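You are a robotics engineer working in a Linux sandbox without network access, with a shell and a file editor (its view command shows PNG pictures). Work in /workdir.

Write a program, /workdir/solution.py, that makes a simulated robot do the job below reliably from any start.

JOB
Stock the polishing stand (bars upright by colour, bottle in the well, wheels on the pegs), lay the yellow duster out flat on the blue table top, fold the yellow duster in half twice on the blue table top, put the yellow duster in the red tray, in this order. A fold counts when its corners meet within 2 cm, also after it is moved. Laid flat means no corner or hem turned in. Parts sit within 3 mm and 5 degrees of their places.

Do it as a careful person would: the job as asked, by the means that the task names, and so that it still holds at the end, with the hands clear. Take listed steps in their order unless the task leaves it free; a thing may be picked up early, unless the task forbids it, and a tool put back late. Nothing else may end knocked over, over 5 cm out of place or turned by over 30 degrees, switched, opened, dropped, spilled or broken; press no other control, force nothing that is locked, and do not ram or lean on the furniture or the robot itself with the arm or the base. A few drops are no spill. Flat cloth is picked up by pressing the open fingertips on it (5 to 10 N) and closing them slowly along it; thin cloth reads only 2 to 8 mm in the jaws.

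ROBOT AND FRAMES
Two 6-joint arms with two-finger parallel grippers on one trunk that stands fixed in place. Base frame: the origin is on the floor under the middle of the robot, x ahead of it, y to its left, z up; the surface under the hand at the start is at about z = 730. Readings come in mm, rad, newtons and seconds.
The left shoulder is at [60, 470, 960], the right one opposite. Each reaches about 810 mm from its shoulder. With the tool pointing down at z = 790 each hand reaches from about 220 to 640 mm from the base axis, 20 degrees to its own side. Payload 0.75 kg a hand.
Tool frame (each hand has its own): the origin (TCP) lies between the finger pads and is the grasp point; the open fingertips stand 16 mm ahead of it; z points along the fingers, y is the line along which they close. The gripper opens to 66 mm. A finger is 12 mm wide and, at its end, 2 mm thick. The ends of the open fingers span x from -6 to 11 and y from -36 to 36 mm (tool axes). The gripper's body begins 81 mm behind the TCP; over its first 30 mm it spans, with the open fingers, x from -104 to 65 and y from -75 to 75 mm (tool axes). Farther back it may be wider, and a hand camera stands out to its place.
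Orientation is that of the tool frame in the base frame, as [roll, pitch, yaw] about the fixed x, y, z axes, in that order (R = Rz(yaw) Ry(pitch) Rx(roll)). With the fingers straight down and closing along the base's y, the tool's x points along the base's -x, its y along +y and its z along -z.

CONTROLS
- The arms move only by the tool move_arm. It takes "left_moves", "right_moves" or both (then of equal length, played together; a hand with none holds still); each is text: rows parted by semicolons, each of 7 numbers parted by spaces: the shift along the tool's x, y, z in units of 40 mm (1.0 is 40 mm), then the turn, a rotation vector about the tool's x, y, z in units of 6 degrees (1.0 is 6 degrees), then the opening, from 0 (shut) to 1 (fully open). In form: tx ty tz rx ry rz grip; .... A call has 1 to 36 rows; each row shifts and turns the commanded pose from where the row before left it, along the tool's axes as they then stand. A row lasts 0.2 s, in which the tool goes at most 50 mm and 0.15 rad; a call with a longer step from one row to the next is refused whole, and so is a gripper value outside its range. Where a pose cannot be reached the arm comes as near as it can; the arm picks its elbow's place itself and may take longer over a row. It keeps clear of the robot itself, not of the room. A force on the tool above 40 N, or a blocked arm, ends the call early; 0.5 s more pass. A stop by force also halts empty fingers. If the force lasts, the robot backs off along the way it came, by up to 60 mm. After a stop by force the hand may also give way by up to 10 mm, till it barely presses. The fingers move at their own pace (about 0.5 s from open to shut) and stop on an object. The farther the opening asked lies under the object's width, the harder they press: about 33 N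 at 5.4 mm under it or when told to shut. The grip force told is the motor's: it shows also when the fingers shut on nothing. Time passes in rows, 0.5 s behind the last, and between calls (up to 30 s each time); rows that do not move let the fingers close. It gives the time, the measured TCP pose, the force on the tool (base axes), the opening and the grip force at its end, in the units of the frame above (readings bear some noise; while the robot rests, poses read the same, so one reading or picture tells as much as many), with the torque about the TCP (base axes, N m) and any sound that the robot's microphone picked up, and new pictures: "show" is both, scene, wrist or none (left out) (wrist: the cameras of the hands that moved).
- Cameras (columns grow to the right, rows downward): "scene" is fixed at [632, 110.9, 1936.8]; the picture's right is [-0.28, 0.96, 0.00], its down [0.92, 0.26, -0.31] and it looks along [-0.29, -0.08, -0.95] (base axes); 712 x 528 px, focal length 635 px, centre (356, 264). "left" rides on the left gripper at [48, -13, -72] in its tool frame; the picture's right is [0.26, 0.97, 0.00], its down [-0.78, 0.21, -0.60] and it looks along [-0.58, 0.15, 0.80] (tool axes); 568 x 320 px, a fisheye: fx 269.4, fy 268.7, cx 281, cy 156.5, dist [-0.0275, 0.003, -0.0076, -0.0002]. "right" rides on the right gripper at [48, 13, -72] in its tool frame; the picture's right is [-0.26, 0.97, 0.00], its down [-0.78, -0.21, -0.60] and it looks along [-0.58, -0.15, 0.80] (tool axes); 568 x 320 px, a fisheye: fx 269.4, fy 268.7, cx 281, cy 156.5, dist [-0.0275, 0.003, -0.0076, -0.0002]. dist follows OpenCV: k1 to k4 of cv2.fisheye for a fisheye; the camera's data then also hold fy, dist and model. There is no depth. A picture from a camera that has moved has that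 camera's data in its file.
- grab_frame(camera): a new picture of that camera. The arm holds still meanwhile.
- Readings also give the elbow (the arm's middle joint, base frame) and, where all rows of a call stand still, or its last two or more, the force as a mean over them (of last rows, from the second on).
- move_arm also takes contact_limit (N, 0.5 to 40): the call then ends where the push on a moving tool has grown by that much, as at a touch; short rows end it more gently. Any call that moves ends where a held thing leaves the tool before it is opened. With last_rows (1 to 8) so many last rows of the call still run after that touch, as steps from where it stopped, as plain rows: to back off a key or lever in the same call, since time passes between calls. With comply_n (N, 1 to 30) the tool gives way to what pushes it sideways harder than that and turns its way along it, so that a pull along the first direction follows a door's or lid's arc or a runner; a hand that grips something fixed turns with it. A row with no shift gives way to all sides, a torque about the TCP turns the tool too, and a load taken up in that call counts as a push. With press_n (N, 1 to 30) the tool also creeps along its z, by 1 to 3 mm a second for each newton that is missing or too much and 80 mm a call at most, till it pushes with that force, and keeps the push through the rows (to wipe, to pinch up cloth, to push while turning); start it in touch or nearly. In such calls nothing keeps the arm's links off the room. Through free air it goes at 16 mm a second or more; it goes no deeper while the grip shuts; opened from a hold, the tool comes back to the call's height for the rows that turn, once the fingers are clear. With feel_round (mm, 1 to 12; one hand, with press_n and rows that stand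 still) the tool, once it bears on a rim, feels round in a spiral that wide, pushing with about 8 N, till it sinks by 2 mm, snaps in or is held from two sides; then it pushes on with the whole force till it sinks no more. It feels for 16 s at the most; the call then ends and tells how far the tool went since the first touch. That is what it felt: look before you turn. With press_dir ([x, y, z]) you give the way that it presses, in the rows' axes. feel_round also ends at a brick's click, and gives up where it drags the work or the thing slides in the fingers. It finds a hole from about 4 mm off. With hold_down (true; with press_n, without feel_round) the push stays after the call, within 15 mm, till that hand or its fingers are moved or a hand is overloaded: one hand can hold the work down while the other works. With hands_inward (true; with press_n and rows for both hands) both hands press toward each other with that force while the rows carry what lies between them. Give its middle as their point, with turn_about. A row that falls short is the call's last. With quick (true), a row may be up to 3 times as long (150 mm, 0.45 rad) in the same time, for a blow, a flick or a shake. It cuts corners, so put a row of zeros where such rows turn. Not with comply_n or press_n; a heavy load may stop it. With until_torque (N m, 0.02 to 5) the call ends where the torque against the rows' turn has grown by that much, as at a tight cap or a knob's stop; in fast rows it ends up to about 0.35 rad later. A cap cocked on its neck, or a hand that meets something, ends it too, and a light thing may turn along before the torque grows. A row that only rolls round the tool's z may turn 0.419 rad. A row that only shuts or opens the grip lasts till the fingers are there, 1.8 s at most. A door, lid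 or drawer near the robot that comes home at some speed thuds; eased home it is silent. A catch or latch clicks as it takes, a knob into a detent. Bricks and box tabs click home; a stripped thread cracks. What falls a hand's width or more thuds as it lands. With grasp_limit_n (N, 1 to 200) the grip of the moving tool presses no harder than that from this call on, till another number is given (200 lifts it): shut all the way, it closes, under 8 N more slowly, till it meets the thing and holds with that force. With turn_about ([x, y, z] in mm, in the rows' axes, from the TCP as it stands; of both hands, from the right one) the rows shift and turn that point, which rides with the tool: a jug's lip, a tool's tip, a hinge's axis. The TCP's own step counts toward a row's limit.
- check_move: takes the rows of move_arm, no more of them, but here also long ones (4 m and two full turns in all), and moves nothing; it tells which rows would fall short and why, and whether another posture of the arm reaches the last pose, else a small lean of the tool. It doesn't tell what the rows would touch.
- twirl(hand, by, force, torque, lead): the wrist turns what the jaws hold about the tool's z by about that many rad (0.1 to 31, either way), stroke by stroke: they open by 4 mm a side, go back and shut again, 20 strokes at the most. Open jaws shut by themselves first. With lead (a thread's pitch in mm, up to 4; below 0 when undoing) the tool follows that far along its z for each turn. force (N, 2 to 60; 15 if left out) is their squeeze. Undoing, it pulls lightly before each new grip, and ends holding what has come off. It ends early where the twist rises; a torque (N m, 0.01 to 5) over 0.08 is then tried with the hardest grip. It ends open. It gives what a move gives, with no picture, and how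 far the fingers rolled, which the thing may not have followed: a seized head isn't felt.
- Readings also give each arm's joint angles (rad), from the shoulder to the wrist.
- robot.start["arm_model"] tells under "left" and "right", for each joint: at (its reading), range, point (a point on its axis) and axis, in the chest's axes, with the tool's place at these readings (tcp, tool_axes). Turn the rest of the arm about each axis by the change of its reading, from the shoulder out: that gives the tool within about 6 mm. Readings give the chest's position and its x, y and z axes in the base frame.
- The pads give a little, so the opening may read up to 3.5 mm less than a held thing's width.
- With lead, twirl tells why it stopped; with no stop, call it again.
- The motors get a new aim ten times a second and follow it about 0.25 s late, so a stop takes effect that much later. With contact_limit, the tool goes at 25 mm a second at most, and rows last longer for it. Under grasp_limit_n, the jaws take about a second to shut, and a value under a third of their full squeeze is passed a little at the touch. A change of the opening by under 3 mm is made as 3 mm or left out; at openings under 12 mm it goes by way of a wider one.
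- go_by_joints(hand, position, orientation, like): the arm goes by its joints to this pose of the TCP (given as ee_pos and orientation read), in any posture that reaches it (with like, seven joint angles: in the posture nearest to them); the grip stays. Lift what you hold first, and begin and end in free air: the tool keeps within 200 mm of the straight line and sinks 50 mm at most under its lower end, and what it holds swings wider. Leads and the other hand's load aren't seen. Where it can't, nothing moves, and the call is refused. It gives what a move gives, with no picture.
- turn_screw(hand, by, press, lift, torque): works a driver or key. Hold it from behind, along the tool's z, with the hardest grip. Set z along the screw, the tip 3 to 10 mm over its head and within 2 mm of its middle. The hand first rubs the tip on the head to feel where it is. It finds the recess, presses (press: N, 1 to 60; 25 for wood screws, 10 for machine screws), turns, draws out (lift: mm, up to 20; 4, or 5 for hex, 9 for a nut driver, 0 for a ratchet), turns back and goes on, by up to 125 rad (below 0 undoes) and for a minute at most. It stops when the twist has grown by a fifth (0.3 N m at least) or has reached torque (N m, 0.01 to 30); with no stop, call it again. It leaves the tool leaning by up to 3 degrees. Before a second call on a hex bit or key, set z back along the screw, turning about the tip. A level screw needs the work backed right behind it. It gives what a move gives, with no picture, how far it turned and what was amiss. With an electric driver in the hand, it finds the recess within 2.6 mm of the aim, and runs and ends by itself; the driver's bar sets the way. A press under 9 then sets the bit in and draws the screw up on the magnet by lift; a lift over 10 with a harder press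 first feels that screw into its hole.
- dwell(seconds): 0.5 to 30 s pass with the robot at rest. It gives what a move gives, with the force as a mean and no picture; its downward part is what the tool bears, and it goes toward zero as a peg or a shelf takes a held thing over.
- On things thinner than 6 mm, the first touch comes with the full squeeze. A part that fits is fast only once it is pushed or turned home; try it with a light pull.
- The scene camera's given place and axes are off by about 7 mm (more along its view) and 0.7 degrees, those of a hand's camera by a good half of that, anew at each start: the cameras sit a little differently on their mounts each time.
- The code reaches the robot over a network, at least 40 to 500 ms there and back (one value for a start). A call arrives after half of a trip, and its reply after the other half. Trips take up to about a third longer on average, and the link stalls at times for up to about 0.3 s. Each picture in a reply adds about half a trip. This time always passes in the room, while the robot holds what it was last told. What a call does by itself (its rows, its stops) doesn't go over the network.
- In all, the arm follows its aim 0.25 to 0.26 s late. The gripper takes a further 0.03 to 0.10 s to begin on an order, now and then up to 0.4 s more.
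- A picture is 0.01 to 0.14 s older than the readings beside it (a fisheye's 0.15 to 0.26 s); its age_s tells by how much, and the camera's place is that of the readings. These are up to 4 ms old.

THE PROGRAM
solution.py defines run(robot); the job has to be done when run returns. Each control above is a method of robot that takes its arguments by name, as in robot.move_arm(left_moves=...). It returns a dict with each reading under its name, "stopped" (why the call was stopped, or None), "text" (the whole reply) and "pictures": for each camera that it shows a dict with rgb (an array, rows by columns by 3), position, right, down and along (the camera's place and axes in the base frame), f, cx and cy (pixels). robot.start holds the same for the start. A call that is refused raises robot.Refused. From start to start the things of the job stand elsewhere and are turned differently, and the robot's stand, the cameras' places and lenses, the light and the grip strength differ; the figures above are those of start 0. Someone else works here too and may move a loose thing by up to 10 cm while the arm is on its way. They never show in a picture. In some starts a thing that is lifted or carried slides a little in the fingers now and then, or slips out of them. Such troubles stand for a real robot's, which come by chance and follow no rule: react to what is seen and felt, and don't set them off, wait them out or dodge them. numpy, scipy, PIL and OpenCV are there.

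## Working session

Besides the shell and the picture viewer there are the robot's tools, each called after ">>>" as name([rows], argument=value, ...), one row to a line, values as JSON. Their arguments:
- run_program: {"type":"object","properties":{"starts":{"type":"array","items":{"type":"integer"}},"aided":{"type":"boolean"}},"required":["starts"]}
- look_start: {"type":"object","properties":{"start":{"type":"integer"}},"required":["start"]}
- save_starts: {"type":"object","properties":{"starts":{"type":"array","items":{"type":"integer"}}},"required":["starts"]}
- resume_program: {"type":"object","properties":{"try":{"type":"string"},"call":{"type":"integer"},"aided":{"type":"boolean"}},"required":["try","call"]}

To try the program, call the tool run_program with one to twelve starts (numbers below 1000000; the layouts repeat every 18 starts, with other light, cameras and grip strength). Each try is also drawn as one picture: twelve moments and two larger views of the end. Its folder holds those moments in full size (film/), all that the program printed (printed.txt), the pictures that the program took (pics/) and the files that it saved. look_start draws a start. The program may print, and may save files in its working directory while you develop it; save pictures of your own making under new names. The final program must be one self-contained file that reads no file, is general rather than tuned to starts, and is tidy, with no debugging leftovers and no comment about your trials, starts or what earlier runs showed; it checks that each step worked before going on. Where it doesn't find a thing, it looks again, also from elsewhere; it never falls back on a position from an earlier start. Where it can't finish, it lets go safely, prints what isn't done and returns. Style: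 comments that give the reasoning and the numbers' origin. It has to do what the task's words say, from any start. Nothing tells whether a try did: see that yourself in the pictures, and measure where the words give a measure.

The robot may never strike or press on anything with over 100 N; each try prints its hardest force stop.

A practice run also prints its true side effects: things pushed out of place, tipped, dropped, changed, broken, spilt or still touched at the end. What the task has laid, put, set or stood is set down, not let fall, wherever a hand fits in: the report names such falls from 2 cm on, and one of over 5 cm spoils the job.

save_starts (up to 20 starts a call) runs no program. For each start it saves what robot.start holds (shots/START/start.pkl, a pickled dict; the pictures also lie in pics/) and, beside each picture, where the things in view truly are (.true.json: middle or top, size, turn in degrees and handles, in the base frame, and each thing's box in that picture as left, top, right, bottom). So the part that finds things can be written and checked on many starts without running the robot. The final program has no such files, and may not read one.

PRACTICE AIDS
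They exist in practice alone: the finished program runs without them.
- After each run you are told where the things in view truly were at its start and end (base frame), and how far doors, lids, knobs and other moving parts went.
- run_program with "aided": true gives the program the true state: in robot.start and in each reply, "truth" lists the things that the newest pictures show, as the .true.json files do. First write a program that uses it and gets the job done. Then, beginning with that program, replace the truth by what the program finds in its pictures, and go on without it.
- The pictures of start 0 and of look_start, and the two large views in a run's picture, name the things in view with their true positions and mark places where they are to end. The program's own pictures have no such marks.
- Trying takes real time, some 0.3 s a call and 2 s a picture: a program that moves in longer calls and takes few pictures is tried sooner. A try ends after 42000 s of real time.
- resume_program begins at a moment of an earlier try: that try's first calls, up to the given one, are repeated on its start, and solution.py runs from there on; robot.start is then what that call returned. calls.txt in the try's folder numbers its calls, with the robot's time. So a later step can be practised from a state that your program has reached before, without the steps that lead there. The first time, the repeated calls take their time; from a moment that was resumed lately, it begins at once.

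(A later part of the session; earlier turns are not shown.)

```bash
cd /workdir; cat dev/folds.py; cat dev/main_k5.py; cat dev/queue.txt; cat dev/resume.txt
```

```text
def rel(w, tag):
    w.release(); cloth = w.duster(); report(w, tag, cloth); return cloth
def G(**k): globals().update(k)
def peek(w, tag):
    if hasattr(w, 'rig'):
        w.rig.snap(); print('  ', tag, w.rig.s.corners().astype(int).tolist()); return
    w.look(); cloth_truth(w, tag)
def lay_points(end, way, hang, low=9):
    lay = [(hang + 48, hang + 2), (hang, 0.86 * hang), (0.72 * hang, 0.72 * hang), (0.45 * hang, 0.56 * hang), (0.2 * hang, 0.32 * hang), (3, 22), (0, low)]
    return [at(end + step * way, height) for step, height in lay]
def f1c(w, cloth, pitch=0, speed=14, sweep=60, drop=0.86, x=330, quick=False, pre=0, high=25, low=9):
    middle, ahead, _ = cloth.frame(); corners = cloth.quad()
    right, left = (corners[np.argsort(side * corners @ left_of(ahead))[:2]].mean(0) for side in (1, -1))
    across = unit(left - right); centre, width = cloth.chord((left + right) / 2, across, 24)
    pair = w.best_pair(*(w.pinch_options(arm, centre + side * (width / 2 - 8) * across, across, (0,), SPINE_SPAN) for arm, side in zip(w.arms, (1, -1))))
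    apart = w.pinch_both(*pair[1:], SPINE_SPAN, together=True) + 4 + np.clip(0.7 * (SIDE - width), 0, 6)
    hang, y = 131., centre[1]
    def hands(rows): return {arm: [tips_at(at((r[0], y + side * apart / 2), r[1]), -side * np.pi / 2, 10 * DEG, side * r[2] * DEG) for r in rows] for arm, side in zip(w.arms, (1, -1))}
    far = x + hang + sweep
    w.bear(hands(paced([(centre[0], 0, 0), (centre[0], hang + high, pitch), (far - pre, hang + high, pitch)], 15)[1:]))
    lay = [(far - pre, hang + high), (far, hang + high), (x + hang, drop * hang), (x + 0.72 * hang, 0.84 * drop * hang), (x + 0.45 * hang, 0.65 * drop * hang), (x + 0.2 * hang, 0.32 * hang), (x + 3, 22), (x, low)]
    w.bear(hands(paced([(*p, pitch) for p in lay], speed)[1:]))
    w.let_go(*w.arms)
def glide(w, arm, stations, speed=14, hold=True):
    """stations: x, y, height, heading, lean, pitch (degrees; pitch > 0 puts the body to the ridge's left)"""
    h, p, l = Rotation.from_matrix(arm.pose.R @ DOWN).as_euler('ZXY') / DEG
    rows = paced([(*(tips(arm) - (0, 0, TABLE_Z)), h, -l, -p), *stations], speed)[1:]
    path = [tips_at(at(r, r[2]), r[3] * DEG, r[4] * DEG, -r[5] * DEG) for r in rows]
    room = min(arm.room(p) for p in path); cols = w.obstacles(); gap = min(cols.clearance(p(hand_points(max(8, arm.width)))) for p in path)
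    if room < 0.02 or gap < 5: note('path', room, gap)
    w.bear({arm: path}) if hold else w.play({arm: path})
def survey(w, cloth, tag='', high=110):
    middle, ahead, size = cloth.frame(); a = w.left; ns = []
    for k, (x, y) in enumerate(((45, 15), (45, -20), (45, -55))):
        pose = tips_at(at(middle + x * ahead + y * left_of(ahead), high), angle_of(ahead), -0 * DEG)
        w.fly(a, pose, opening=66) if not k else w.go(a, pose)
        ns.append(w.look(a).number)
    note('SURVEY', tag, ns)
def straddle(w, arm, edge, inward, span=60., out=7., thickness=2.4):
    level = w.pinch_pose(arm, edge + (span / 2 - out) * inward, left_of(inward), span=span)
    if level is None: raise Lost
    pin = at(edge + (span - out) * inward, thickness)
    pose = w.pinning(pin, level.R, -inward, span, thickness)
    w.touch(arm, pose, span, PRESS)
    pin, widths = pin + arm.pose.p - pose.p, closing(span, 5)
    w.stroke(arm, [w.pinning(pin, level.R, -inward, max(width, 6), thickness) for width in widths], widths, PRESS)
    note("held", arm.width)
    w.check_hold(arm)
def f2u(w, cloth, span=60., out=7., aside=0., dx=6., H=112., ya=0., over=8., top=45., land=35., low=18., speed=13, comb=30., spy=False):
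    arm, (middle, ahead, size) = w.left, cloth.frame()
    way = left_of(ahead); centre, length = cloth.chord(middle + aside * ahead, way, 20)
    straddle(w, arm, centre - length / 2 * way, way, span, out)
    if spy: peek(w, 'held')
    R = (centre - tips(arm)[:2]) @ way; h = angle_of(ahead) / DEG; note('R', R)
    def go(*rows):
        path = gliding(arm, [(at(centre + y * way + dx * (y + R) / (2 * R) * ahead, z), h, 0, p) for y, z, p in rows], speed)
        if min(arm.room(p) for p in path) < 0: note('ROOM', min(arm.room(p) for p in path))
        w.bear({arm: path})
    go((-0.86 * R, 32, 0.15 * top), (-0.45 * R, 0.82 * H, 0.6 * top), (ya, H, top))
    if spy: peek(w, 'apex')
    E = R + over
    go((0.4 * E, 0.9 * (H + E) / 2, top), (0.72 * E, 0.7 * E, top), (0.93 * E, 38, (top + land) / 2), (E, low, land))
    if spy: peek(w, 'down')
    here = arm.pose; up = upper_finger(here)
    w.play({arm: [here.moved(up * k / 2) for k in (13, 22)]}, {arm: [13, 22]})
    here = arm.pose
    w.go(arm, here.moved(np.r_[comb * way, 2]), here.moved(np.r_[(comb + 20) * way, 25]), speed=10)
    w.go(arm, hovering(arm.pose, FLIGHT), speed=15)
def hands_path(arm, stations, speed):
    """stations: point, heading, tilt toward +x, tilt toward -y (deg)"""
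    R = arm.pose.R; h = heading_of(arm.pose); v = rotvec(R @ hand_turn(h).T) / DEG
    h = stations[0][1] + wrap(h - stations[0][1] * DEG) / DEG
    rows = paced([(*tips(arm), h, -v[1], -v[0]), *((*p, *a) for p, *a in stations)], speed)[1:]
    out = []
    for r in rows:
        R = rot(np.array([-r[5], -r[4], 0]) * DEG) @ hand_turn(r[3] * DEG); out.append(Pose(r[:3] - R @ PINCH, R))
    room = min(arm.room(p) for p in out)
    if room < 0.01: note('ROOM', room, np.argmin([arm.room(p) for p in out]), len(out))
    return out
def f2n(w, cloth, span=40., depth=10., inset=12., R=132., far=35., over=0., dx=0., speed=16, spy=False, low=12, h0=90):
    arm, (middle, ahead, size) = w.left, cloth.frame(); left = left_of(ahead); h = angle_of(ahead) / DEG
    O, length = cloth.chord(middle - (size[0] / 2 - 25) * ahead, left, 12); O = O - (25 - depth) * ahead; L = length / 2 - inset
    w.pinch(arm, tips_at(at(O + L * left, 0), (h + h0) * DEG), span)
    if spy: peek(w, 'held')
    def S(a, r): return at(O + r * np.cos(a * DEG) * left + r * np.sin(a * DEG) * np.sin(far * DEG) * ahead, r * np.sin(a * DEG) * np.cos(far * DEG)), h + h0 - a, 5, 15 * a / 180
    w.bear({arm: hands_path(arm, [S(a, R) for a in (20, 45, 70, 90)], speed)})
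    if spy: peek(w, 'apex')
    w.bear({arm: hands_path(arm, [S(a, R) for a in (115, 140, 162)] + [(at(O - (L + over) * left + dx * ahead, low), h + h0 - 180, 5, 15)], speed)})
    if spy: peek(w, 'down')
    w.let_go(arm); w.spine = O - depth * ahead, ahead
def rehang(w, cloth, span=44., depth=11., inset=13., oinset=13., tension=4., hang=124., sweep=60., speed=20, low=12, spy=False, x=SPINE_X, high=28):
    O, ahead = w.spine; left = left_of(ahead)
    centre, width = cloth.chord(O - 73 * left + 25 * ahead, left, 8)
    spots = []
    for side, ins in ((1, oinset), (-1, inset)):
        m, d = cloth.chord(centre + side * (width / 2 - ins - 6) * left, ahead, 8); spots.append(m - (d / 2 - depth) * ahead + side * 6 * left)
    note('width', width, (spots[0] - O) @ np.c_[ahead, left], (spots[1] - O) @ np.c_[ahead, left])
    pair = w.best_pair(*(w.pinch_options(arm, spot, left, (0,), span) for arm, spot in zip(w.arms, spots)))
    apart = w.pinch_both(*pair[1:], span, together=True) + tension
    if spy: peek(w, 'held')
    here = (tips(w.left) + tips(w.right))[:2] / 2
    end, way = np.array([x, here[1]]), rot_z(SKEW)[:2, 0]; start = end + (hang + sweep) * way
    lay = [(hang + sweep - 12, hang + 2), (hang, 0.86 * hang), (0.72 * hang, 0.72 * hang), (0.45 * hang, 0.56 * hang), (0.2 * hang, 0.32 * hang), (3, 24), (0, low)]
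    w.carry_both([at(here + 40 * way, 0.6 * hang), at(here + 80 * way, hang + high), at(start, hang + high)], apart, 15, yaw=SKEW)
    if spy: peek(w, 'hung')
    w.carry_both([at(end + step * way, height) for step, height in lay], apart, speed, yaw=SKEW)
    w.let_go(*w.arms); w.spine = end - 20 * way + 73 * left_of(way), way
def page_path(l, O, ahead, far=45, R=132, lead=0, lean=0, pitch=0, elead=0, elean=0, epitch=0, over=0, speed=20, late=0, tug=0, back=0, low=12):
    left = left_of(ahead); L = (l[:2] - O) @ left; h = angle_of(left) / DEG; rows = []
    for t in (15, 30, 50, 70, 90, 110, 130, 150, 165, 180):
        s = np.sin(t * DEG); u = t / 180; r = L + (R - 140) * s + over * u * u; f = (far + late * (2 * u - 1)) * DEG
        rows.append((*at(O + r * np.cos(t * DEG) * left + (r * s * np.sin(f) - tug * u ** 3) * ahead, low * (1 - s) + r * s * np.cos(f)), h - t - lead * s - elead * u, lean * s + elean * u, pitch * s + epitch * u))
    if back > 1: rows.append(np.array(rows[-1]) + (*(back * left), 0, 0, 0, 0))
    return [tips_at(q[:3], *q[3:] * DEG) for q in paced([(*l, h, 0, 0), *rows], speed)[1:]]
def f2o(w, cloth, span=40., depth=10., inset=10., spy=False, **k):
    arm, (middle, ahead, size) = w.left, cloth.frame(); left = left_of(ahead)
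    O, length = cloth.chord(middle - (size[0] / 2 - 25) * ahead, left, 12); O = O - (25 - depth) * ahead; L = length / 2 - inset
    w.pinch(arm, tips_at(at(O + L * left, 0), angle_of(left)), span)
    path = page_path(tips(arm), O, ahead, **k); note('room', min(arm.room(p) for p in path))
    for part in np.array_split(np.arange(len(path)), 3 if spy else 1):
        w.bear({arm: [path[i] for i in part]})
        if spy: peek(w, '')
    w.let_go(arm)
PAGE = dict(far=46, R=136, lead=20, lean=5, pitch=3, elead=10, elean=20, epitch=0, over=9, speed=20, tug=3)
def from_here(arm, path, rows=5):
    """blend the hand's present tilt out over the first rows"""
    off = rotvec(arm.pose.R @ path[0].R.T); out = []
    for k, p in enumerate(path):
        R = rot(off * max(0, 1 - k / rows)) @ p.R; out.append(Pose(p(PINCH) - R @ PINCH, R))
    return out
def f12(w, cloth, spy=False, **k):
    go = w.let_go; w.let_go = lambda *a: None
    try: w.fold_across(cloth)
    finally: del w.let_go
    arm = w.left; l, r = tips(w.left), tips(w.right)
    w.let_go(w.right); w.park(w.right)
    if spy: peek(w, 'strip')
    O = (l + r)[:2] / 2; ahead = -left_of(unit((l - r)[:2])); w.spine = O, ahead; note('O', O, 'l', l, 'r', r)
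    path = from_here(arm, page_path(l, O, ahead, **{**PAGE, **k})); note('room', min(arm.room(p) for p in path))
    w.bear({arm: path})
    if spy: peek(w, 'down')
    w.let_go(arm)
def tc(w): return np.array(true(w, 'yellow duster')[0]['own_corners']) - (0, 0, 730)
def pk(w, tag, org, ahead):
    w.look(); c = tc(w); D = c[:, None] - c
    note(tag, np.c_[(c[:, :2] - org) @ np.c_[ahead, left_of(ahead)], c[:, 2]].round().astype(int).tolist(), 'top', round(true(w, 'yellow duster')[0]['top_z'] - 730), 'GAP', round(norm(D).max()), round(norm(D[..., :2]).max()))
def set_on(w, spot, along, span, force, thick=7, high=45):
    arm = w.left; pose = w.pinch_pose(arm, spot, along, span=max(span, 8))
    w.fly(arm, pose.raised(high), opening=span) if tips(arm)[2] > TABLE_Z + 80 else w.go(arm, pose.raised(high), opening=span)
    w.go(arm, pose.raised(thick + 7), speed=12); w.press(arm, force, 8 + thick)
    return tips(arm)[2] - TABLE_Z
def shear(w, spot, vec, span=0, force=4, along=None, speed=4):
    arm = w.left; z = set_on(w, spot, left_of(unit(vec)) if along is None else along, span, force); p0 = tips(arm)
    if norm(vec) > 1:
        path = line(arm.pose, arm.pose.moved(np.r_[vec, 0]), speed); w.stroke(arm, path, span, force)
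    note('z', z, 'moved', tips(arm) - p0, 'off', p0[:2] - spot, arm.force)
    w.go(arm, arm.pose.raised(45), speed=15)
def exp1(w, c):
    m, ahead, size = c.frame(); left = left_of(ahead); K = m + size[0] / 2 * ahead - size[1] / 2 * left; pk(w, 'before', K, ahead)
    for i in range(2):
        C = tc(w); top = C[np.argmax(C[:, 2])]; bot = C[np.argmin(C[:, 2])]; v = (bot - top)[:2]; note('v', v @ np.c_[ahead, left])
        shear(w, top[:2] - 28 * ahead + 28 * left, v); pk(w, 'sheared', K, ahead)
    C = tc(w).mean(0)[:2]
    for d in (-15, 0, 8, 16, 24, 50):
        note('probe', d); shear(w, C - d * ahead + d * left, np.zeros(2), along=unit(ahead - left))
    pk(w, 'probed', K, ahead)
H2 = dict(inset=12, lift1=55, lean1=0, pull=8, z1=25, part=0.55, lift2=45, z2=12, zo=12, insetO=14, insetF=20, la=15, lb=10, gape=44, gapeO=50, tension=0, p0=0, p1=25, extra=60, speed=18, high=20, drop=.85, low=10)
def ruck2(w, cloth, P):
    arm, (middle, ahead, _) = w.left, cloth.frame(); centre, depth = cloth.chord(middle, ahead, 24)
    edge, h = cloth.chord(centre - (depth / 2 - 25) * ahead, left_of(ahead))[0] - 25 * ahead + P.get('err', 0), angle_of(ahead) / DEG
    def path(*st): return gliding(arm, [(at(edge + s * ahead, z), h, l, 0) for s, z, l in st], 12)
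    w.pinch(arm, tips_at(at(edge + P['inset'] * ahead, 0), h * DEG), SPINE_SPAN)
    w.bear({arm: path((P['inset'] + P['pull'], P['lift1'], P['lean1']), (P['inset'] + P['pull'] / 2, P['z1'], P['lean1'] / 3))})
    w.hold_still({arm: [24, P['gape']]}, 2); m = depth * P['part']
    w.play({arm: path((m, P['z1'], 0), (m, 9, 0))}); widths = closing(P['gape'], 7)
    w.hold_still({arm: widths}, len(widths), grasp_limit_n=200); note('held', arm.width); w.check_hold(arm)
    if P.get('spy'): peek(w, 'centre')
    w.bear({arm: path((m, 9 + P['lift2'], 0), (m, P['z1'], 0))})
    if P.get('spy'): peek(w, 'lifted')
    w.hold_still({arm: [24, P['gape']]}, 2); f = depth - P['insetF']
    w.play({arm: path((f, P['z1'], -P['lb']), (f, P['z2'], -P['lb']))})
    return edge, ahead, depth
def h2(w, cloth, **k):
    P = {**H2, **k}; edge, ahead, depth = ruck2(w, cloth, P); a, b = w.right, w.left; h = angle_of(ahead); left = left_of(ahead)
    def right(p, pitch=0): return tips_at(p, h + np.pi, -P['la'] * DEG, pitch * DEG) if P.get('rev', 1) else tips_at(p, h, P['la'] * DEG, -pitch * DEG)
    O, F = edge + P['insetO'] * ahead, edge + (depth - P['insetF']) * ahead
    w.fly(a, right(at(O, 90)), opening=P['gapeO']); w.go(a, right(at(O, P['zo'])), speed=12)
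    if P.get('spy'): peek(w, 'astride')
    n = 7; w.hold_still({a: np.r_[np.linspace(P['gapeO'], 13, n - 1)[1:], 0, 0], b: np.r_[np.linspace(P['gape'], 13, n - 1)[1:], 0, 0]}, n, grasp_limit_n=200); note('held', a.width, b.width); w.check_hold(a, b)
    def move(*st):
        rows = paced(st, P['speed'])[1:]; up = P['zo'] - P['z2']
        paths = {a: [right(at(O + (t + up * np.sin(p * DEG)) * left, z + up * np.cos(p * DEG)), p) for t, z, p, f in rows], b: [tips_at(at(F + t * left + f * P['tension'] * ahead, z), h, -P['lb'] * DEG, -p * DEG) for t, z, p, f in rows]}
        if not hasattr(w, 'rig'): note('room', [min(x.room(p) for p in paths[x]) for x in (a, b)])
        w.bear(paths)
    hang = P.get('hang', 118); t0 = P.get('t0', -70)
    move((0, P['z2'], 0, 0), (0, hang + P['high'], P['p0'] / 2, 1), (t0, hang + P['high'], P['p0'], 1))
    if P.get('spy'): peek(w, 'hung')
    if hasattr(w, 'rig'): note('hang', tips(b)[2] - 730 - w.rig.s.X()[:, 2].min())
    e = t0 + hang + P['extra']; p0, p1 = P['p0'], P['p1']
    lay = [(hang + P['extra'], hang + P['high'], p0), (hang, P['drop'] * hang, p0), (0.72 * hang, 0.72 * hang, (p0 + p1) / 2), (0.45 * hang, 0.55 * hang, p1), (0.2 * hang, 0.32 * hang, p1), (5, 22, p1), (0, P['low'], p1)]
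    st = [(e - s, z, p, 1) for s, z, p in lay]
    if P.get('spy'): move(*st[:3]); peek(w, 'touch'); st = st[2:]
    move(*st)
    if P.get('spy'): peek(w, 'down')
    if hasattr(w, 'rig') and not P.get('real'): return slip_off(w, [a, b], left, 30)
    widths = np.array([13., 24.]); up = {x: x.pose.R[:, 1] * np.sign(x.pose.R[:2, 1] @ left) for x in (a, b)}
    w.play({x: [x.pose.moved(up[x] * k / 2) for k in widths] for x in (a, b)}, {x: widths for x in (a, b)})
    w.play({x: through([x.pose, x.pose.moved(np.r_[P.get('comb', 20) * left, 6]), x.pose.moved(np.r_[(P.get('comb', 20) + 5) * left, 60])], 12) for x in (a, b)})
WIDE = dict(inset=12, lean0=10, lift1=70, lean1=10, pull=5, z1=35, gape=50, zs=22, part=0.68, z2=9, lean2=45, lean3=48, lean4=45, hang=118, p0=0, p1=0, extra=80, speed=18, high=25, drop=.85, low=11, yaw=0, comb=25, t0=-80)
def wide(w, cloth, **k):
    P = {**WIDE, **k}; spy = lambda tag: P.get('spy') and peek(w, tag)
    arm, (middle, ahead, _) = w.left, cloth.frame(); centre, depth = cloth.chord(middle, ahead, 24); left = left_of(ahead)
    edge, h = cloth.chord(centre - (depth / 2 - 25) * ahead, left)[0] - 25 * ahead + P.get('err', 0), angle_of(ahead) / DEG
    def check(path):
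        if not hasattr(w, 'rig'): cols = w.obstacles(); note('room', min(arm.room(p) for p in path), min(cols.clearance(p(HAND_BODY)) for p in path), min(p(HAND_BODY)[:, 2].min() for p in path) - TABLE_Z)
        return path
    def path(*st): return check(gliding(arm, [(at(edge + s * ahead, z), h, l, 0) for s, z, l in st], 12))
    w.pinch(arm, tips_at(at(edge + P['inset'] * ahead, 0), h * DEG, P['lean0'] * DEG), SPINE_SPAN)
    w.bear({arm: path((P['inset'] + P['pull'], P['lift1'], P['lean1']), (P['inset'] + P['pull'] / 2, P['z1'], (P['lean0'] + P['lean1']) / 2))}); spy('O')
    w.hold_still({arm: [24, P['gape']]}, 2); m = depth * P['part']
    w.play({arm: path((m - 15, P['zs'], P['lean2']), (m, P['z2'], P['lean2']))}); widths = closing(P['gape'], 7); spy('astride')
    w.hold_still({arm: widths}, len(widths), grasp_limit_n=200); note('held', arm.width); w.check_hold(arm)
    hang, t0, p0, p1, l3, l4 = (P[x] for x in 'hang t0 p0 p1 lean3 lean4'.split()); G = edge + m * ahead
    def move(*st): w.bear({arm: check(gliding(arm, [(at(G + t * left, z), h + y, l, p) for t, z, y, l, p in st], P['speed']))})
    move((0, hang + P['high'], 0, l3, p0 / 2), (t0, hang + P['high'], P['yaw'], l3, p0)); spy('hung')
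    if hasattr(w, 'rig'): note('hang', tips(arm)[2] - 730 - w.rig.s.X()[:, 2].min())
    e = t0 + hang + P['extra']
    lay = [(hang, P['drop'] * hang, l3, p0), (0.72 * hang, 0.72 * hang, l3, (p0 + p1) / 2), (0.45 * hang, 0.55 * hang, l3, p1), (0.2 * hang, 0.32 * hang, (l3 + l4) / 2, p1), (5, 22, l4, p1), (0, P['low'], l4, p1)]
    st = [(e - s, z, P['yaw'], l, p) for s, z, l, p in lay]
    if P.get('spy'): move(*st[:2]); spy('touch'); st = st[2:]
    move(*st); spy('down')
    if hasattr(w, 'rig') and not P.get('real'): return slip_off(w, [arm], left, 30)
    widths = np.array([13., 30., 50., 66.]); up = arm.pose.R[:, 1] * np.sign(arm.pose.R[:2, 1] @ left); here = arm.pose
    w.play({arm: [here.moved(up * k / 2) for k in widths]}, {arm: widths}); here = arm.pose
    w.go(arm, here.moved(np.r_[P['comb'] * left, 18]), here.moved(np.r_[(P['comb'] + 15) * left, 60]), speed=12)
    w.go(arm, hovering(arm.pose, FLIGHT), speed=20)
def run(robot):
    w = restore(Folder, robot, resumed(robot))
    try:
        job = queued(); cloth = rel(w, 'start')
        exec(job, globals(), dict(w=w, c=cloth))
    except Exception:
        note(traceback.format_exc())

109_start54/ck236.pkl
109_start54/ck252.pkl
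109_start49/ck246.pkl
109_start49/ck262.pkl
124_start58/ck254.pkl
124_start64/ck271.pkl
124_start65/ck262.pkl
124_start69/ck274.pkl
124_start66/ck291.pkl
124_start60/ck310.pkl
124_start64/ck255.pkl
129_start64/ck272.pkl
```

```bash
cd /workdir; cat src/60_hands.py; cat src/70_duster.py
```

```text
# ---------------------------------------------------------------- pinching and carrying cloth

PINCH = np.array([TIP_X, 0.0, TIP])     # where the fingertips meet, in the tool frame
SPAN = 36.0                             # the opening with which a pinch begins; from less the cloth slips out
PRESS = 6.0                             # N; with the joints' friction the fingertips then press about 9
TILTS = np.arange(-24, 79, 3) * DEG
# Corner points of what the hand has within the box of its body: bracket, rails, camera, wrist and fingers.
HAND_SHAPE = np.vstack([box_points(-104, 0, -42, 42, -111, -81), box_points(-28, 28, -75, 75, -111, -81),
                        box_points(30, 72, -34, 34, -110, -61), box_points(-45, 45, -45, 45, -260, -140),
                        box_points(-2, 9, -20, 20, TIP, TIP)])


class Lost(Exception):
    """A hand did not get the duster, or no longer has it."""


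def tips_at(point, heading, lean=0.0, pitch=0.0, roll=0.0):
    """A hand with its fingertips at a point, and the ridge in its jaws along `heading`. The fingers swing from
    straight down by `lean` along the ridge, which leaves the jaws level, and then by `pitch` to its left."""
    R = rot(pitch * rot_z(heading)[:, 0]) @ hand_turn(heading, lean) @ rot_z(-roll)
    return Pose(point - R @ PINCH, R)


def reaching(arm, point, heading, least=-np.inf, roll=0.0):
    """Such poses for each of the TILTS in the arm's plane, with no less lean than `least`."""
    off = bearing(arm, point) - heading
    leans = np.maximum(least, np.arcsin(np.sin(TILTS) * np.cos(off)))
    pitches = np.arctan(np.tan(TILTS) * np.sin(off))
    return [tips_at(point, heading, lean, pitch, roll) for lean, pitch in zip(leans, pitches)]


def least_lean(apart):
    """Hands that face each other have to lean apart by so much, or their brackets meet."""
    return min(36 * DEG, (255 - apart) * 0.22 * DEG)


def tips(arm):
    return arm.pose(PINCH)


def holding(arm):
    return 0.8 < arm.width < 16         # empty jaws read 0, a pinch of the duster 2 and more


def closing(span, step):
    """Openings, one for each row, that shut the jaws slowly. They take no small steps under 12 mm."""
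    return np.r_[np.linspace(span, 13, int(span / step) - 1)[1:], 0, 0]


def angle_of(way):
    return np.arctan2(way[1], way[0])


def left_of(way):
    return np.array([-way[1], way[0]])


def bearing(arm, point):
    """The heading from the shoulder to a point: leaning this way lengthens the reach most."""
    return angle_of(point[:2] - arm.shoulder[:2])


def heading_of(pose):
    """The heading that a hand has when it is set upright by the shortest turn."""
    axis = np.cross(pose.R[:, 2], -UP)
    return angle_of(-rot(unit(axis) * np.arctan2(norm(axis), -pose.R[2, 2])) @ pose.R[:, 0])


def hands_gaps(lefts, rights):
    """The gap between the hands for each pair of these poses: the widest slab that fits between them."""
    yaw = angle_of(lefts[0](PINCH) - rights[0](PINCH))
    normals = np.array([(rot_z(yaw + turn * DEG) @ rot_y(tilt * DEG))[:, 0]
                        for turn in (-30, 0, 30) for tilt in range(-45, 46, 15)]).T
    left, right = (np.array([pose(HAND_SHAPE) for pose in poses]) @ normals for poses in (lefts, rights))
    return (left.min(1)[:, None] - right.max(1)).max(2)


def forearm_gap(arm, pose, other):
    """How near the other hand, at its pose, is to the axis of this arm's forearm."""
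    return norm(np.linspace(*arm.joints_at(arm.solve(pose)), 12)[:, None] - other(HAND_BODY)).min()


def paced(stations, speed):
    """One row of numbers for each row of a move through these stations."""
    lengths = np.r_[0, np.cumsum(norm(np.diff(stations, axis=0)) + 1e-3)]
    marks = lengths[-1] * np.r_[0, eased(lengths[-1] / speed)]
    return np.array([np.interp(marks, lengths, column) for column in np.transpose(stations)]).T


def flinging(end, way, start, run, length):
    """The points, one for each row, at which the fingertips fling out what hangs `length` below them, and lay it down.

    Let straight down, its lower end would as likely turn under as not. So the hands go along `way` for half of its
    swing, from `start` to `run` beyond the `end`, and drop as it whips out ahead of them. Then they draw it back, slowly
    lest it slide on. The numbers are those that opened the worst curled ends in a model of a hanging chain.
    """
    low = 0.54 * length
    swing = [(start, length + 40), (0.47 * start + 0.53 * run, length + 22), (run, length + 40), (run - 32, min(length, low + 122))]
    drag = paced([(run - 46, low), (0.56 * (run - 46), 0.8 * low), (0.24 * (run - 46), 0.45 * low), (8, 24), (0, 9)], 28)
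    return [at(end + step * way, height) for step, height in [*swing, *drag]]


class Pincher(Stocker):
    rolls = None                        # by how much each hand, as it pinched, was turned from facing the other

    def carried(self, arm, options, quick_rows):
        """A path through one of each row's poses: it tilts the hand as little and as smoothly as the reach and
        the things around allow. The first row of `options` is where the hand stands."""
        offs = np.array([rotvec(arm.pose.R @ pose.R.T) for pose in options[0]])
        first = np.argmin(norm(offs))
        columns, body = self.obstacles(), hand_points(8)
        change, calm_rows = np.abs(TILTS - TILTS[:, None]), len(options) - 1 - quick_rows
        totals, rows, choices, joints = 9 * change[first], [], [], []
        for k, poses in enumerate(options[1:], 1):
            askew = rot(offs[first] * max(0.0, 1 - k / max(12, 0.6 * calm_rows)))     # what the hand is turned otherwise goes out on the way
            rows.append([Pose(pose(PINCH) - askew @ pose.R @ PINCH, askew @ pose.R) for pose in poses])
            joints.append(np.array([arm.solve(pose) for pose in rows[-1]]))
            rooms = np.minimum(joints[-1] - arm.low, arm.high - joints[-1]).min(1)
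            gaps = np.array([min(columns.clearance(pose(body)), pose(HAND_BODY)[:, 2].min() - TABLE_Z) for pose in rows[-1]])
            steps = change + 99 * (change > (7 if k <= calm_rows else 19) * DEG)
            if k > calm_rows:           # a joint turns 0.4 rad in a row; for more, the row lasts longer
                steps = steps + 20 * (np.abs(joints[-1][:, None] - joints[-2]).max(2) - 0.36).clip(0)
            choices.append((totals + steps).argmin(1))
            totals = (totals + steps).min(1) + 0.3 * np.abs(TILTS) + 100 * (0.05 - rooms).clip(0) + 0.3 * (15 - gaps).clip(0)
        path, k = [], totals.argmin()
        for poses, choice in zip(rows[::-1], choices[::-1]):
            path.insert(0, poses[k])
            k = choice[k]
        gap, room = min(columns.clearance(pose(body)) for pose in path), min(arm.room(pose) for pose in path)  # dbg
        if gap < 8 or room < 0: note("CARRY TIGHT", arm.name, gap, room)  # dbg
        return path

    def carry(self, arm, points, heading=None, speed=22.0, fling=()):
        """Take the fingertips through the points, and then through those of a `fling`, one in each row.
        By the last of the former the hand is turned to `heading`, or else in line with the arm."""
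        points = paced([tips(arm), *points], speed)
        near, far = bearing(arm, points[0]), bearing(arm, points[-1])
        headings = np.linspace(near + wrap(heading_of(arm.pose) - near),
                               far + (0.0 if heading is None else wrap(heading - far)), len(points))
        rows = [*zip(points, headings), *((point, headings[-1]) for point in fling)]
        self.bear({arm: self.carried(arm, [reaching(arm, *row) for row in rows], len(fling))}, len(fling))

    def carry_both(self, middles, apart, speed=22.0, toe=0.0, fling=(), yaw=0.0):
        """The same for the middle between both hands' fingertips. By the second point the hands are so far apart
        and side by side, facing `yaw`. With `toe` they turn the ends of what they hold away from the robot."""
        left, right = tips(self.left), tips(self.right)
        undone = np.maximum(0.0, 1 - np.arange(len(middles) + 1) / 2)
        yaws, spans = yaw + undone * wrap(angle_of(left - right) - np.pi / 2 - yaw), apart + undone * (norm(left - right) - apart)
        stations = [*paced(np.c_[[(left + right) / 2, *middles], 200 * yaws, spans], speed),     # a turn counts 200 mm a rad
                    *((*point, 0.0, apart) for point in fling)]
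        paths = {arm: self.carried(arm, [
            reaching(arm, (x, y, z) + side * span / 2 * rot_z(turn / 200)[:, 1], turn / 200 - side * np.pi / 2,
                     least_lean(span), self.rolls[arm.name] - side * toe) for x, y, z, turn, span in stations], len(fling))
            for arm, side in zip(self.arms, (1, -1))}
        gap = min(hands_gaps([a], [b]).min() for a, b in zip(*paths.values()))  # dbg
        if gap < 10: note("HANDS TIGHT", gap)  # dbg
        self.bear(paths, len(fling))

    def bear(self, paths, quick_rows=0):
        """Play paths, their last rows in a quick call, and make sure that the hands still hold."""
        count = len(next(iter(paths.values()))) - quick_rows
        for part, options in [(slice(count), {})] + [(slice(count, None), {"quick": True})] * (quick_rows > 0):
            if self.play({arm: path[part] for arm, path in paths.items()}, **options):
                raise Lost
            self.check_hold(*paths)

    def check_hold(self, *arms):
        if not all(holding(arm) for arm in arms):
            raise Lost

    def pinch_options(self, arm, spot, along, turns, span):
        """(cost, pose) for the ways to pinch at a spot, with the ridge turned from the direction `along` by
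        one of `turns`. Upright and unturned is best."""
        columns, points, ahead = self.obstacles(), hand_points(span), bearing(arm, spot)
        options = []
        for turn, flip in itertools.product(np.multiply(turns, DEG), (0, np.pi)):
            heading = angle_of(along) + turn + flip
            off = abs(wrap(heading - ahead))
            for lean in np.arange(-36, 37, 6) * DEG if off < 150 * DEG else ():
                pose = tips_at(at(spot, 0), heading, lean)
                if min(arm.room(pose), arm.room(hovering(pose, 75))) > 0.02:
                    gap = min(columns.clearance(pose(points)), columns.clearance(hovering(pose, 75)(points)))
                    if gap > 4:
                        options.append((1.5 * abs(lean) + lean ** 2 + abs(turn) + 0.25 * off - min(gap, 20) / 20, pose))
        return options

    def pinch_pose(self, arm, spot, along, turns=(0,), span=SPAN):
        """The best of those poses, or None."""
        options = self.pinch_options(arm, spot, along, turns, span)
        return min(options, key=lambda option: option[0], default=(0, None))[1]

    def best_pair(self, lefts, rights):
        """Of both hands' options, the cheapest pair (cost, left pose, right pose) that leaves room between the
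        hands, and with which the wrists can turn till the hands are side by side; or None."""
        if not lefts or not rights:
            return None
        turn = wrap(np.pi / 2 - angle_of(lefts[0][1](PINCH) - rights[0][1](PINCH)))
        costs = [np.array([cost + 99 * (abs(wrap(heading_of(pose) - bearing(arm, pose.p)) + turn) > 145 * DEG)
                           for cost, pose in options]) for arm, options in zip(self.arms, (lefts, rights))]
        lefts, rights = ([pose for _, pose in options] for options in (lefts, rights))
        totals = costs[0][:, None] + costs[1] + 99 * (hands_gaps(lefts, rights) < 15) + abs(turn) / 2
        for i, k in zip(*np.unravel_index(totals.argsort(axis=None), totals.shape)):
            if totals[i, k] > 50 or abs(turn) > 112 * DEG:
                return None
            # Closer than 65 mm the robot takes the arms to meet.
            if min(forearm_gap(self.left, lefts[i], rights[k]), forearm_gap(self.right, rights[k], lefts[i])) > 70:
                return totals[i, k], lefts[i], rights[k]
        return None

    def pinch_both(self, left, right, span=SPAN, together=False):
        """Pinch at both poses, the nearer one first, since the other arm reaches over it. Returns their distance.

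        Closing `together`, both hands press before either draws the duster out of shape.
        """
        facing = angle_of(left(PINCH) - right(PINCH))
        self.rolls = {"left": heading_of(left) - facing - np.pi, "right": heading_of(right) - facing}
        for arm, pose in sorted(zip(self.arms, (left, right)), key=lambda pair: pair[1].p[0]):
            if together:
                self.touch(arm, pose, span, PRESS)
            else:
                self.pinch(arm, pose, span)
        if together:
            widths = closing(span, 5)
            if self.hold_still({arm: widths for arm in self.arms}, len(widths), grasp_limit_n=200):
                self.hold_still({arm: 0 for arm in self.arms}, 2)       # the ridge shifting in the jaws can stop them
            note("pinched both", self.left.width, self.right.width)
            self.check_hold(*self.arms)
        return norm(tips(self.left) - tips(self.right))

    def touch(self, arm, pose, span, force):
        """Come down on the table at a pose, the fingers `span` apart."""
        if pose is None:
            raise Lost
        self.fly(arm, hovering(pose, 75), opening=span)
        self.go(arm, hovering(pose, 18), speed=15)
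        self.play({arm: [pose.raised(9)]})
        self.press(arm, force, 8)
        note("pressed", arm.name, tips(arm), arm.pose.p - pose.p, arm.force, "heading", heading_of(pose) / DEG, "lean", np.arccos(min(1, -pose.R[2, 2])) / DEG)

    def stroke(self, arm, path, widths, force):
        """Go through a path on the table while the fingertips keep pressing."""
        self.play({arm: path}, {arm: widths}, pressing=True, press_n=force, press_dir=list(arm.aim_R.T @ -UP), grasp_limit_n=200)

    def pinch(self, arm, pose, span=SPAN):
        """Press the open fingertips on the table at a pose and close them."""
        self.touch(arm, pose, span, PRESS)
        widths = closing(span, 6)
        self.stroke(arm, [arm.pose] * len(widths), widths, PRESS)
        note("pinched", arm.name, arm.pose.p - pose.p, arm.force, arm.width)
        self.check_hold(arm)

    def let_go(self, *arms):
        self.hold_still({arm: 24.0 for arm in arms}, 2)
        self.play({arm: line(arm.pose, hovering(arm.pose, FLIGHT), 15) for arm in arms})
# ---------------------------------------------------------------- spreading the duster
#
# The duster keeps a crease wherever it is bent back sharply. So a corner that may be turned in is never
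# pinched, and the piece in the jaws, which can't turn over, always goes in front when the duster is laid.

X, Y = np.eye(2)
# A hem is pinched with one finger on the bare table, so that no strip is left over that could turn under.
HEM_DEPTH, HEM_END = SPAN / 2 - 3.5, 15.0
HANG = SIDE - 14                        # of the duster below two such pinches
TRAIL = SIDE * 2 ** 0.5 - 28            # and below one such pinch
< truncated lines 265-338 >
... -Y
        return apart, self.bed[1] - spare * (0.45 if corner_right else 0.0), np.hypot(HANG, 0.7 * spare)

    def fling(self, points, apart, toe=0.0):
        """Lift what both hands hold to the first of the points, take it through the others and let go."""
        here, start = (tips(self.left) + tips(self.right))[:2] / 2, points[0]
        via = at((2 * here + start[:2]) / 3, 0.5 * (start[2] - TABLE_Z))
        self.carry_both([via, start - 45 * UP, start], apart, toe=toe, fling=points[1:])
        self.let_go(*self.arms)

    def lay_back(self, hem, grip):
        """Take the duster by a hem that faces the robot, and lay it on its place from the far edge to the near one."""
        apart, y, length = self.take_hem(hem, grip)
        end, toe = np.array([self.bed[0] - SIDE / 2 + 30, y]), TOE * (apart > LONG_GRIP)
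        run = min(265.0, self.farthest - 70 - end[0])
        while run > 200 and not self.within_reach(at(end + run * X, length + 40), apart, toe):
            run -= 5
        note("run", run, apart)
        self.fling(flinging(end, X, run - 230, run, length), apart, toe)

    def lay_forward(self, hem, grip, away):
        """Take the duster by a hem and lay it so that the opposite hem lies before the robot.

        If the held hem faces the robot, this turns the duster over, and that hem is laid back on top of it.
        """
        apart, y, length = self.take_hem(hem, grip)
        end = np.array([self.bed[0] + SIDE / 2, y])
        start = max(0.0, end[0] - self.farthest + 30)
        while start < 80 and not self.within_reach(at(end - start * X, length + 40), apart):
            start += 5
        points = flinging(end, -X, start, 205, length)
        limit = end[0] - (0 if away else 95)
        while len(points) > 5 and not (points[-1][0] <= limit and self.within_reach(points[-1], apart)
                                       and self.within_reach(at(points[-1], 14), apart) | (not away)):
            points.pop()
        x, height = points[-1][0], points[-1][2] - TABLE_Z
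        rest = [(x, 14)] if away else [(x, 0.7 * height), (x - 20, 0.4 * height), (x - 55, 26), (x - 80, 13)]
        note("run", start, apart, x, height)
        if height > 14:
            points += list(paced([points[-1], *(at((x, y), height) for x, height in rest)], 24))[1:]
        self.true_hem = X
        self.fling(points, apart)

    def facing(self, cloth, hem):
        """The turn, and the place for the duster's middle, that bring a hem before both hands; or None."""
        angle = -angle_of(hem.inward)
        outline, ends = ((points - cloth.middle) @ rot_z(angle)[:2, :2].T for points in (cloth.outline, np.array([hem.start, hem.end])))
        near = self.bed[0] - SIDE / 2 + 8 if hem.length > LONG_GRIP else PLATFORM_X + 135     # close hands lean apart
        goal = np.array([min(near - ends[0, 0], self.farthest + 10 - outline[:, 0].max()), self.lane[0] + 28 - outline[:, 1].min()])
        reach = norm(goal + ends - self.right.shoulder[:2]).min()
        fits = goal[1] + outline[:, 1].max() < self.lane[1] + 10 and reach < 665 and abs(angle) < 75 * DEG    # more crumples it
        return (angle, goal) if fits and (abs(angle) > 10 * DEG or norm(goal - cloth.middle) > 12) else None

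    def slide(self, cloth, angle, goal):
        """Press both open fingertips on the duster's middle, and turn and shift it on the table."""
        arm, parts = self.left, eased(max(abs(angle) / 0.1, norm(goal - cloth.middle) / 8))
        heading = bearing(arm, (goal + cloth.middle) / 2) - angle / 2
        for lean in np.arange(0, 37, 9) * DEG:
            path = [tips_at(at(cloth.middle + part * (goal - cloth.middle), 0), heading + part * angle, lean) for part in [0, *parts]]
            if min(arm.room(pose) for pose in [hovering(path[0], 75), *path]) > 0.02:
                break
        note("SLIDE", angle / DEG, cloth.middle, goal)
        self.touch(arm, path[0], FULL_OPEN, 4)
        self.stroke(arm, [pose.raised(tips(arm)[2] - TABLE_Z) for pose in path[1:]], FULL_OPEN, 4)
        self.go(arm, hovering(arm.pose, FLIGHT), speed=15)
        self.true_hem = X

    def trail(self, cloth, deeper, repeats):
        """Hang the duster from one of its tips, which untangles it, and lay it out from there."""
        # It folds most easily along its threads, and those run with the hems.
        places = [(-corner.inward, [(corner.point + (HEM_END + deeper) * leg + (HEM_DEPTH + deeper) * unit(other - other @ leg * leg), leg)
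                                    if corner.angle > 70 * DEG else (corner.inside(28 + deeper), leg)
                                    for leg, other in itertools.permutations(corner.legs)])
                  for corner in sorted(cloth.corners(), key=lambda corner: -corner.chance)]
        skip = max(0, repeats - 1) % 3          # taken by the same tip again, it falls the same way
        places = places[skip:] + places[:skip]
        for arm, (out, spots) in itertools.product(self.arms, places + [(X, [(cloth.middle, X), (cloth.middle, Y)])]):
            options = [option for spot, way in spots for option in self.pinch_options(arm, spot, way, (-10, 0, 10), SPAN + deeper)]
            if options:
                break
        # The tip is to go in front, and the wrist has to be able to turn it there.
        turn = self.trail_course() - angle_of(out)
        pose = min(options, key=lambda option: option[0] + abs(wrap(heading_of(option[1]) + turn + 45 * DEG)), default=(0, None))[1]
        self.pinch(arm, pose, SPAN + deeper)
        if arm is self.left:
            self.lay_trail(-45 * DEG + np.clip(wrap(heading_of(pose) + turn + 45 * DEG), -0.8, 0.8))
        else:                           # only fetch it
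            self.carry(arm, [tips(arm) + 380 * UP, at(self.bed - (60, 60), 380)])

    def trail_course(self):
        return max(42 * DEG, np.arccos(min(1.0, (self.farthest - 75 - PLATFORM_X - 130) / TRAIL)))

    def lay_trail(self, heading):
        """Lay what the left hand holds from the near right to the far left. What hangs lowest is always one of
        the duster's own corners, and that comes to lie before both hands."""
        arm, way = self.left, rot_z(self.trail_course())[:2, 0]
        end = np.array([PLATFORM_X + 130, self.bed[1] - 145]) + TRAIL * way
        start, *points = flinging(end, -way, TRAIL - 240, TRAIL - 10, TRAIL + 15)
        self.carry(arm, [at(tips(arm), max(200, tips(arm)[2] - TABLE_Z)), start - 40 * UP, start], heading, fling=points)
        self.let_go(arm)
        self.true_hem = X

    def pinning(self, point, level, way, width, step):
        """The pose with one fingertip at a point and the other `width` away along `way`, lower by `step`.
        Without that step the hand has the axes `level`."""
        R = rot(np.arctan(step / max(width, 25)) * np.cross(UP, np.r_[way, 0])) @ level
        return Pose(point - R @ PINCH + R[:, 1] * np.sign(R[:2, 1] @ way) * width / 2, R)

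    def unroll(self, spot, way, lead, thickness, turns=(0, -15, 15)):
        """Set the shut jaws down `lead` mm before a spot and slide them there. Then one fingertip pins the duster,
        and the other, a layer higher, strokes on along `way`."""
        options = [(*option, arm) for arm in self.arms
                   for option in self.pinch_options(arm, spot + 33 * way, left_of(way), turns, FULL_OPEN)]
        for _, level, arm in sorted(options, key=lambda option: option[0]):
            along = unit(level.R[:2, 1]) * np.sign(level.R[:2, 1] @ way)
            pin = spot + 25 * (way - along)
            first, last = (self.pinning(at(point, thickness), level.R, along, 0, -LAYER) for point in (pin - lead * along, pin))
            if min(arm.room(first), arm.room(hovering(first, 75))) > 0.02:
                self.park(self.other(arm))
                self.fly(arm, hovering(first, 75), opening=0)
                self.go(arm, first.raised(4), last.raised(4), speed=10)
                self.press(arm, 4, 4 + thickness)
                pin, widths = tips(arm), np.linspace(13, FULL_OPEN, 11)
                self.stroke(arm, [self.pinning(pin, level.R, along, width, -LAYER) for width in widths], widths, 4)
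                note("unroll", arm.name, pin - (0, 0, 730), tips(arm) - pin)
                self.go(arm, hovering(arm.pose, FLIGHT), speed=15)
                return
        note("unroll out of reach")

    def iron(self, cloth, corners):
        """Open corners that are turned onto the duster."""
        middle = cloth.quad().mean(0)
        for corner in corners:
            out, short = unit(corner - middle), norm(cloth.nearest(corner) - corner)
            note("IRON", corner, short)
            # The corner's tip lies twice as far in as its fold.
            self.unroll(corner - (2 * short + 15) * out, out, 0, LAYER, range(-45, 46, 15))

    def put_down(self, arm):
        """Lay what one hand holds on the duster's place, clear of stand and tray, and let go."""
        end = self.bed - (SIDE / 2 - 30, 95)
        try:
            if holding(arm) and tips(arm)[2] > TABLE_Z + 60:
                if arm is self.left:
                    return self.lay_trail(None)
                self.carry(arm, [at(end + step * X, height) for step, height in ((190, 300), (120, 220), (20, 60), (0, 12))],
                           heading_of(arm.pose))
        except Lost:
            pass
        self.let_go(arm)

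    def release(self):
        """Put down whatever the hands hold, and take them out of the picture. The left has more reach and goes last."""
        if holding(self.left) and self.right.width < 16:
            self.let_go(self.right)
            self.park(self.right)
        for arm in sorted(self.arms, key=holding):
            if arm.width < 16:
                self.put_down(arm)
            self.park(arm)

    def likely_hems(self, cloth, last, sheet):
        """The hems worth pinching after the lay `last`, the most promising first."""
        opened = cloth.area > OPEN_SHARE * SIDE ** 2
        # Where that lay should have left a true hem, it may look less like one.
        trust = {"O": 0.6, "F": 0.6, "W": 0.2}.get(last, 0.0)
        # If the duster has come out short, the hem that was held is the one that lies turned in.
        suspect = opened and last in ("W", "L") and not (sheet and cloth.frame()[2][0] > SIDE - 8)

        def merit(hem):
            place = -1 if suspect and hem.inward[0] > 0.7 else hem.inward @ (self.true_hem * (not suspect, 1))
            return 2 * place + 4 * hem.chance + 3 * hem.whole + min(hem.length, SIDE - 10) / 12 - max(hem.doubt, 2.5)

        # On an open duster any long hem is a better bet than to begin anew.
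        hems = [hem for hem in (cloth.sides() if sheet else cloth.hems()) if opened and hem.length > LONG_GRIP
                or hem.chance + trust * (hem.inward @ self.true_hem > 0.5) > 0.58]
        return sorted(hems, key=merit, reverse=True)

    def next_move(self, cloth, done):
        """A letter for the move that the duster needs next, and that move. `done` has the letters so far:
        Trail, Walk along a part of a hem, Lay by a whole hem, Forward, Over, Iron, Rotate, and ! where one failed."""
        failures, share = done[-6:].count("!"), cloth.area / SIDE ** 2
        lays = "".join(letter for letter in done.split("T")[-1] if letter in "WLFO")
        opened, turned, deeper = share > OPEN_SHARE, lays.endswith(("O", "F")), 3.0 * (failures % 3)
        anew = "T", lambda: self.trail(cloth, 2 * deeper, done[len(done.rstrip("T!")):].count("T"))
        # A duster that lies double passes for a smaller one, and a lay by its corners only clamps the layers.
        doubled = lays.endswith("LL") and not opened
        if not (done or opened) or doubled or len(lays) + failures >= (14 if opened or turned else 7 if share > 0.6 else 4):
            return anew
        sheet = share > 0.85 and cloth.square()
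        if (sheet or turned) and not done.endswith("I"):
            corners = [corner for corner, short in zip(cloth.quad(), cloth.shortfalls())
                       if BLUNT <= short < 45 and (sheet or corner[0] < cloth.middle[0])]
            if corners:
                return "I", lambda: self.iron(cloth, corners)
        # A corner that ironing hasn't opened is turned under. If a fling doesn't free it, it has to come on top.
        since = done.replace("O", "T").split("T")[-1]
        over = sheet and since.count("LI") + since.count("WI") > 1
        hems = self.likely_hems(cloth, lays[-1:], sheet)
        for hem in hems:
            for away, exact in itertools.product((False, True), (True, False) if hem.whole else (False,)):
                if away and not (hem.whole or opened and hem.length > LONG_GRIP + 2 * HEM_END):
                    continue
                grip = self.hem_grip(cloth, hem, exact, deeper, away)
                if grip and (away or over):
                    return "F" if away else "O", lambda: self.lay_forward(hem, grip, away)
                if grip:
                    return "L" if hem.whole else "W", lambda: self.lay_back(hem, grip)
                if hem.whole and not exact and hem.inward[0] > 0.8 and not done.endswith("R") and self.facing(cloth, hem):
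                    return "R", lambda: self.slide(cloth, *self.facing(cloth, hem))
        for hem in hems if "R" not in done[-2:] else ():
            if self.facing(cloth, hem):
                return "R", lambda: self.slide(cloth, *self.facing(cloth, hem))
        return anew

    def spread(self):
        """Lay the duster out flat. Returns its outline.

        Trailed, it shows a corner with a stretch of its hems. Held there and at a point of one hem, it hangs
        with that corner's other hem free, and so that shows whole when it is laid. By that it is laid out.
        """
        done = ""
        while self.moves_left > 0:
            self.moves_left -= 1
            try:
                cloth = self.duster()
                cloth_truth(self, "SPREAD?")
                note("RECT", cloth.frame()[2], cloth.shortfalls(), cloth.area ** .5, [(round(float(k.doubt), 1), round(float(k.chance), 1)) for k in cloth.corners() if k.doubt < 4.5], [(round(h.length), h.whole) for h in cloth.hems()])
                self.done = done  # dbg
                checkpoint(self)
                # A corner that has been ironed open stands up a little, and so looks shorter.
                if cloth.flat(BLUNT + 4 * done.endswith("I")):
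                    note("FLAT")
                    return cloth
                letter, move = self.next_move(cloth, done)
                done += letter
                note("DOING", done)
                move()
            except Lost:
                done += "!"
                note("LOST", done, [l.split(", in ")[1] for l in traceback.format_exc().split("\n") if ", in " in l][1:])
            self.release()
        raise Failed("the duster could not be laid out flat")
```

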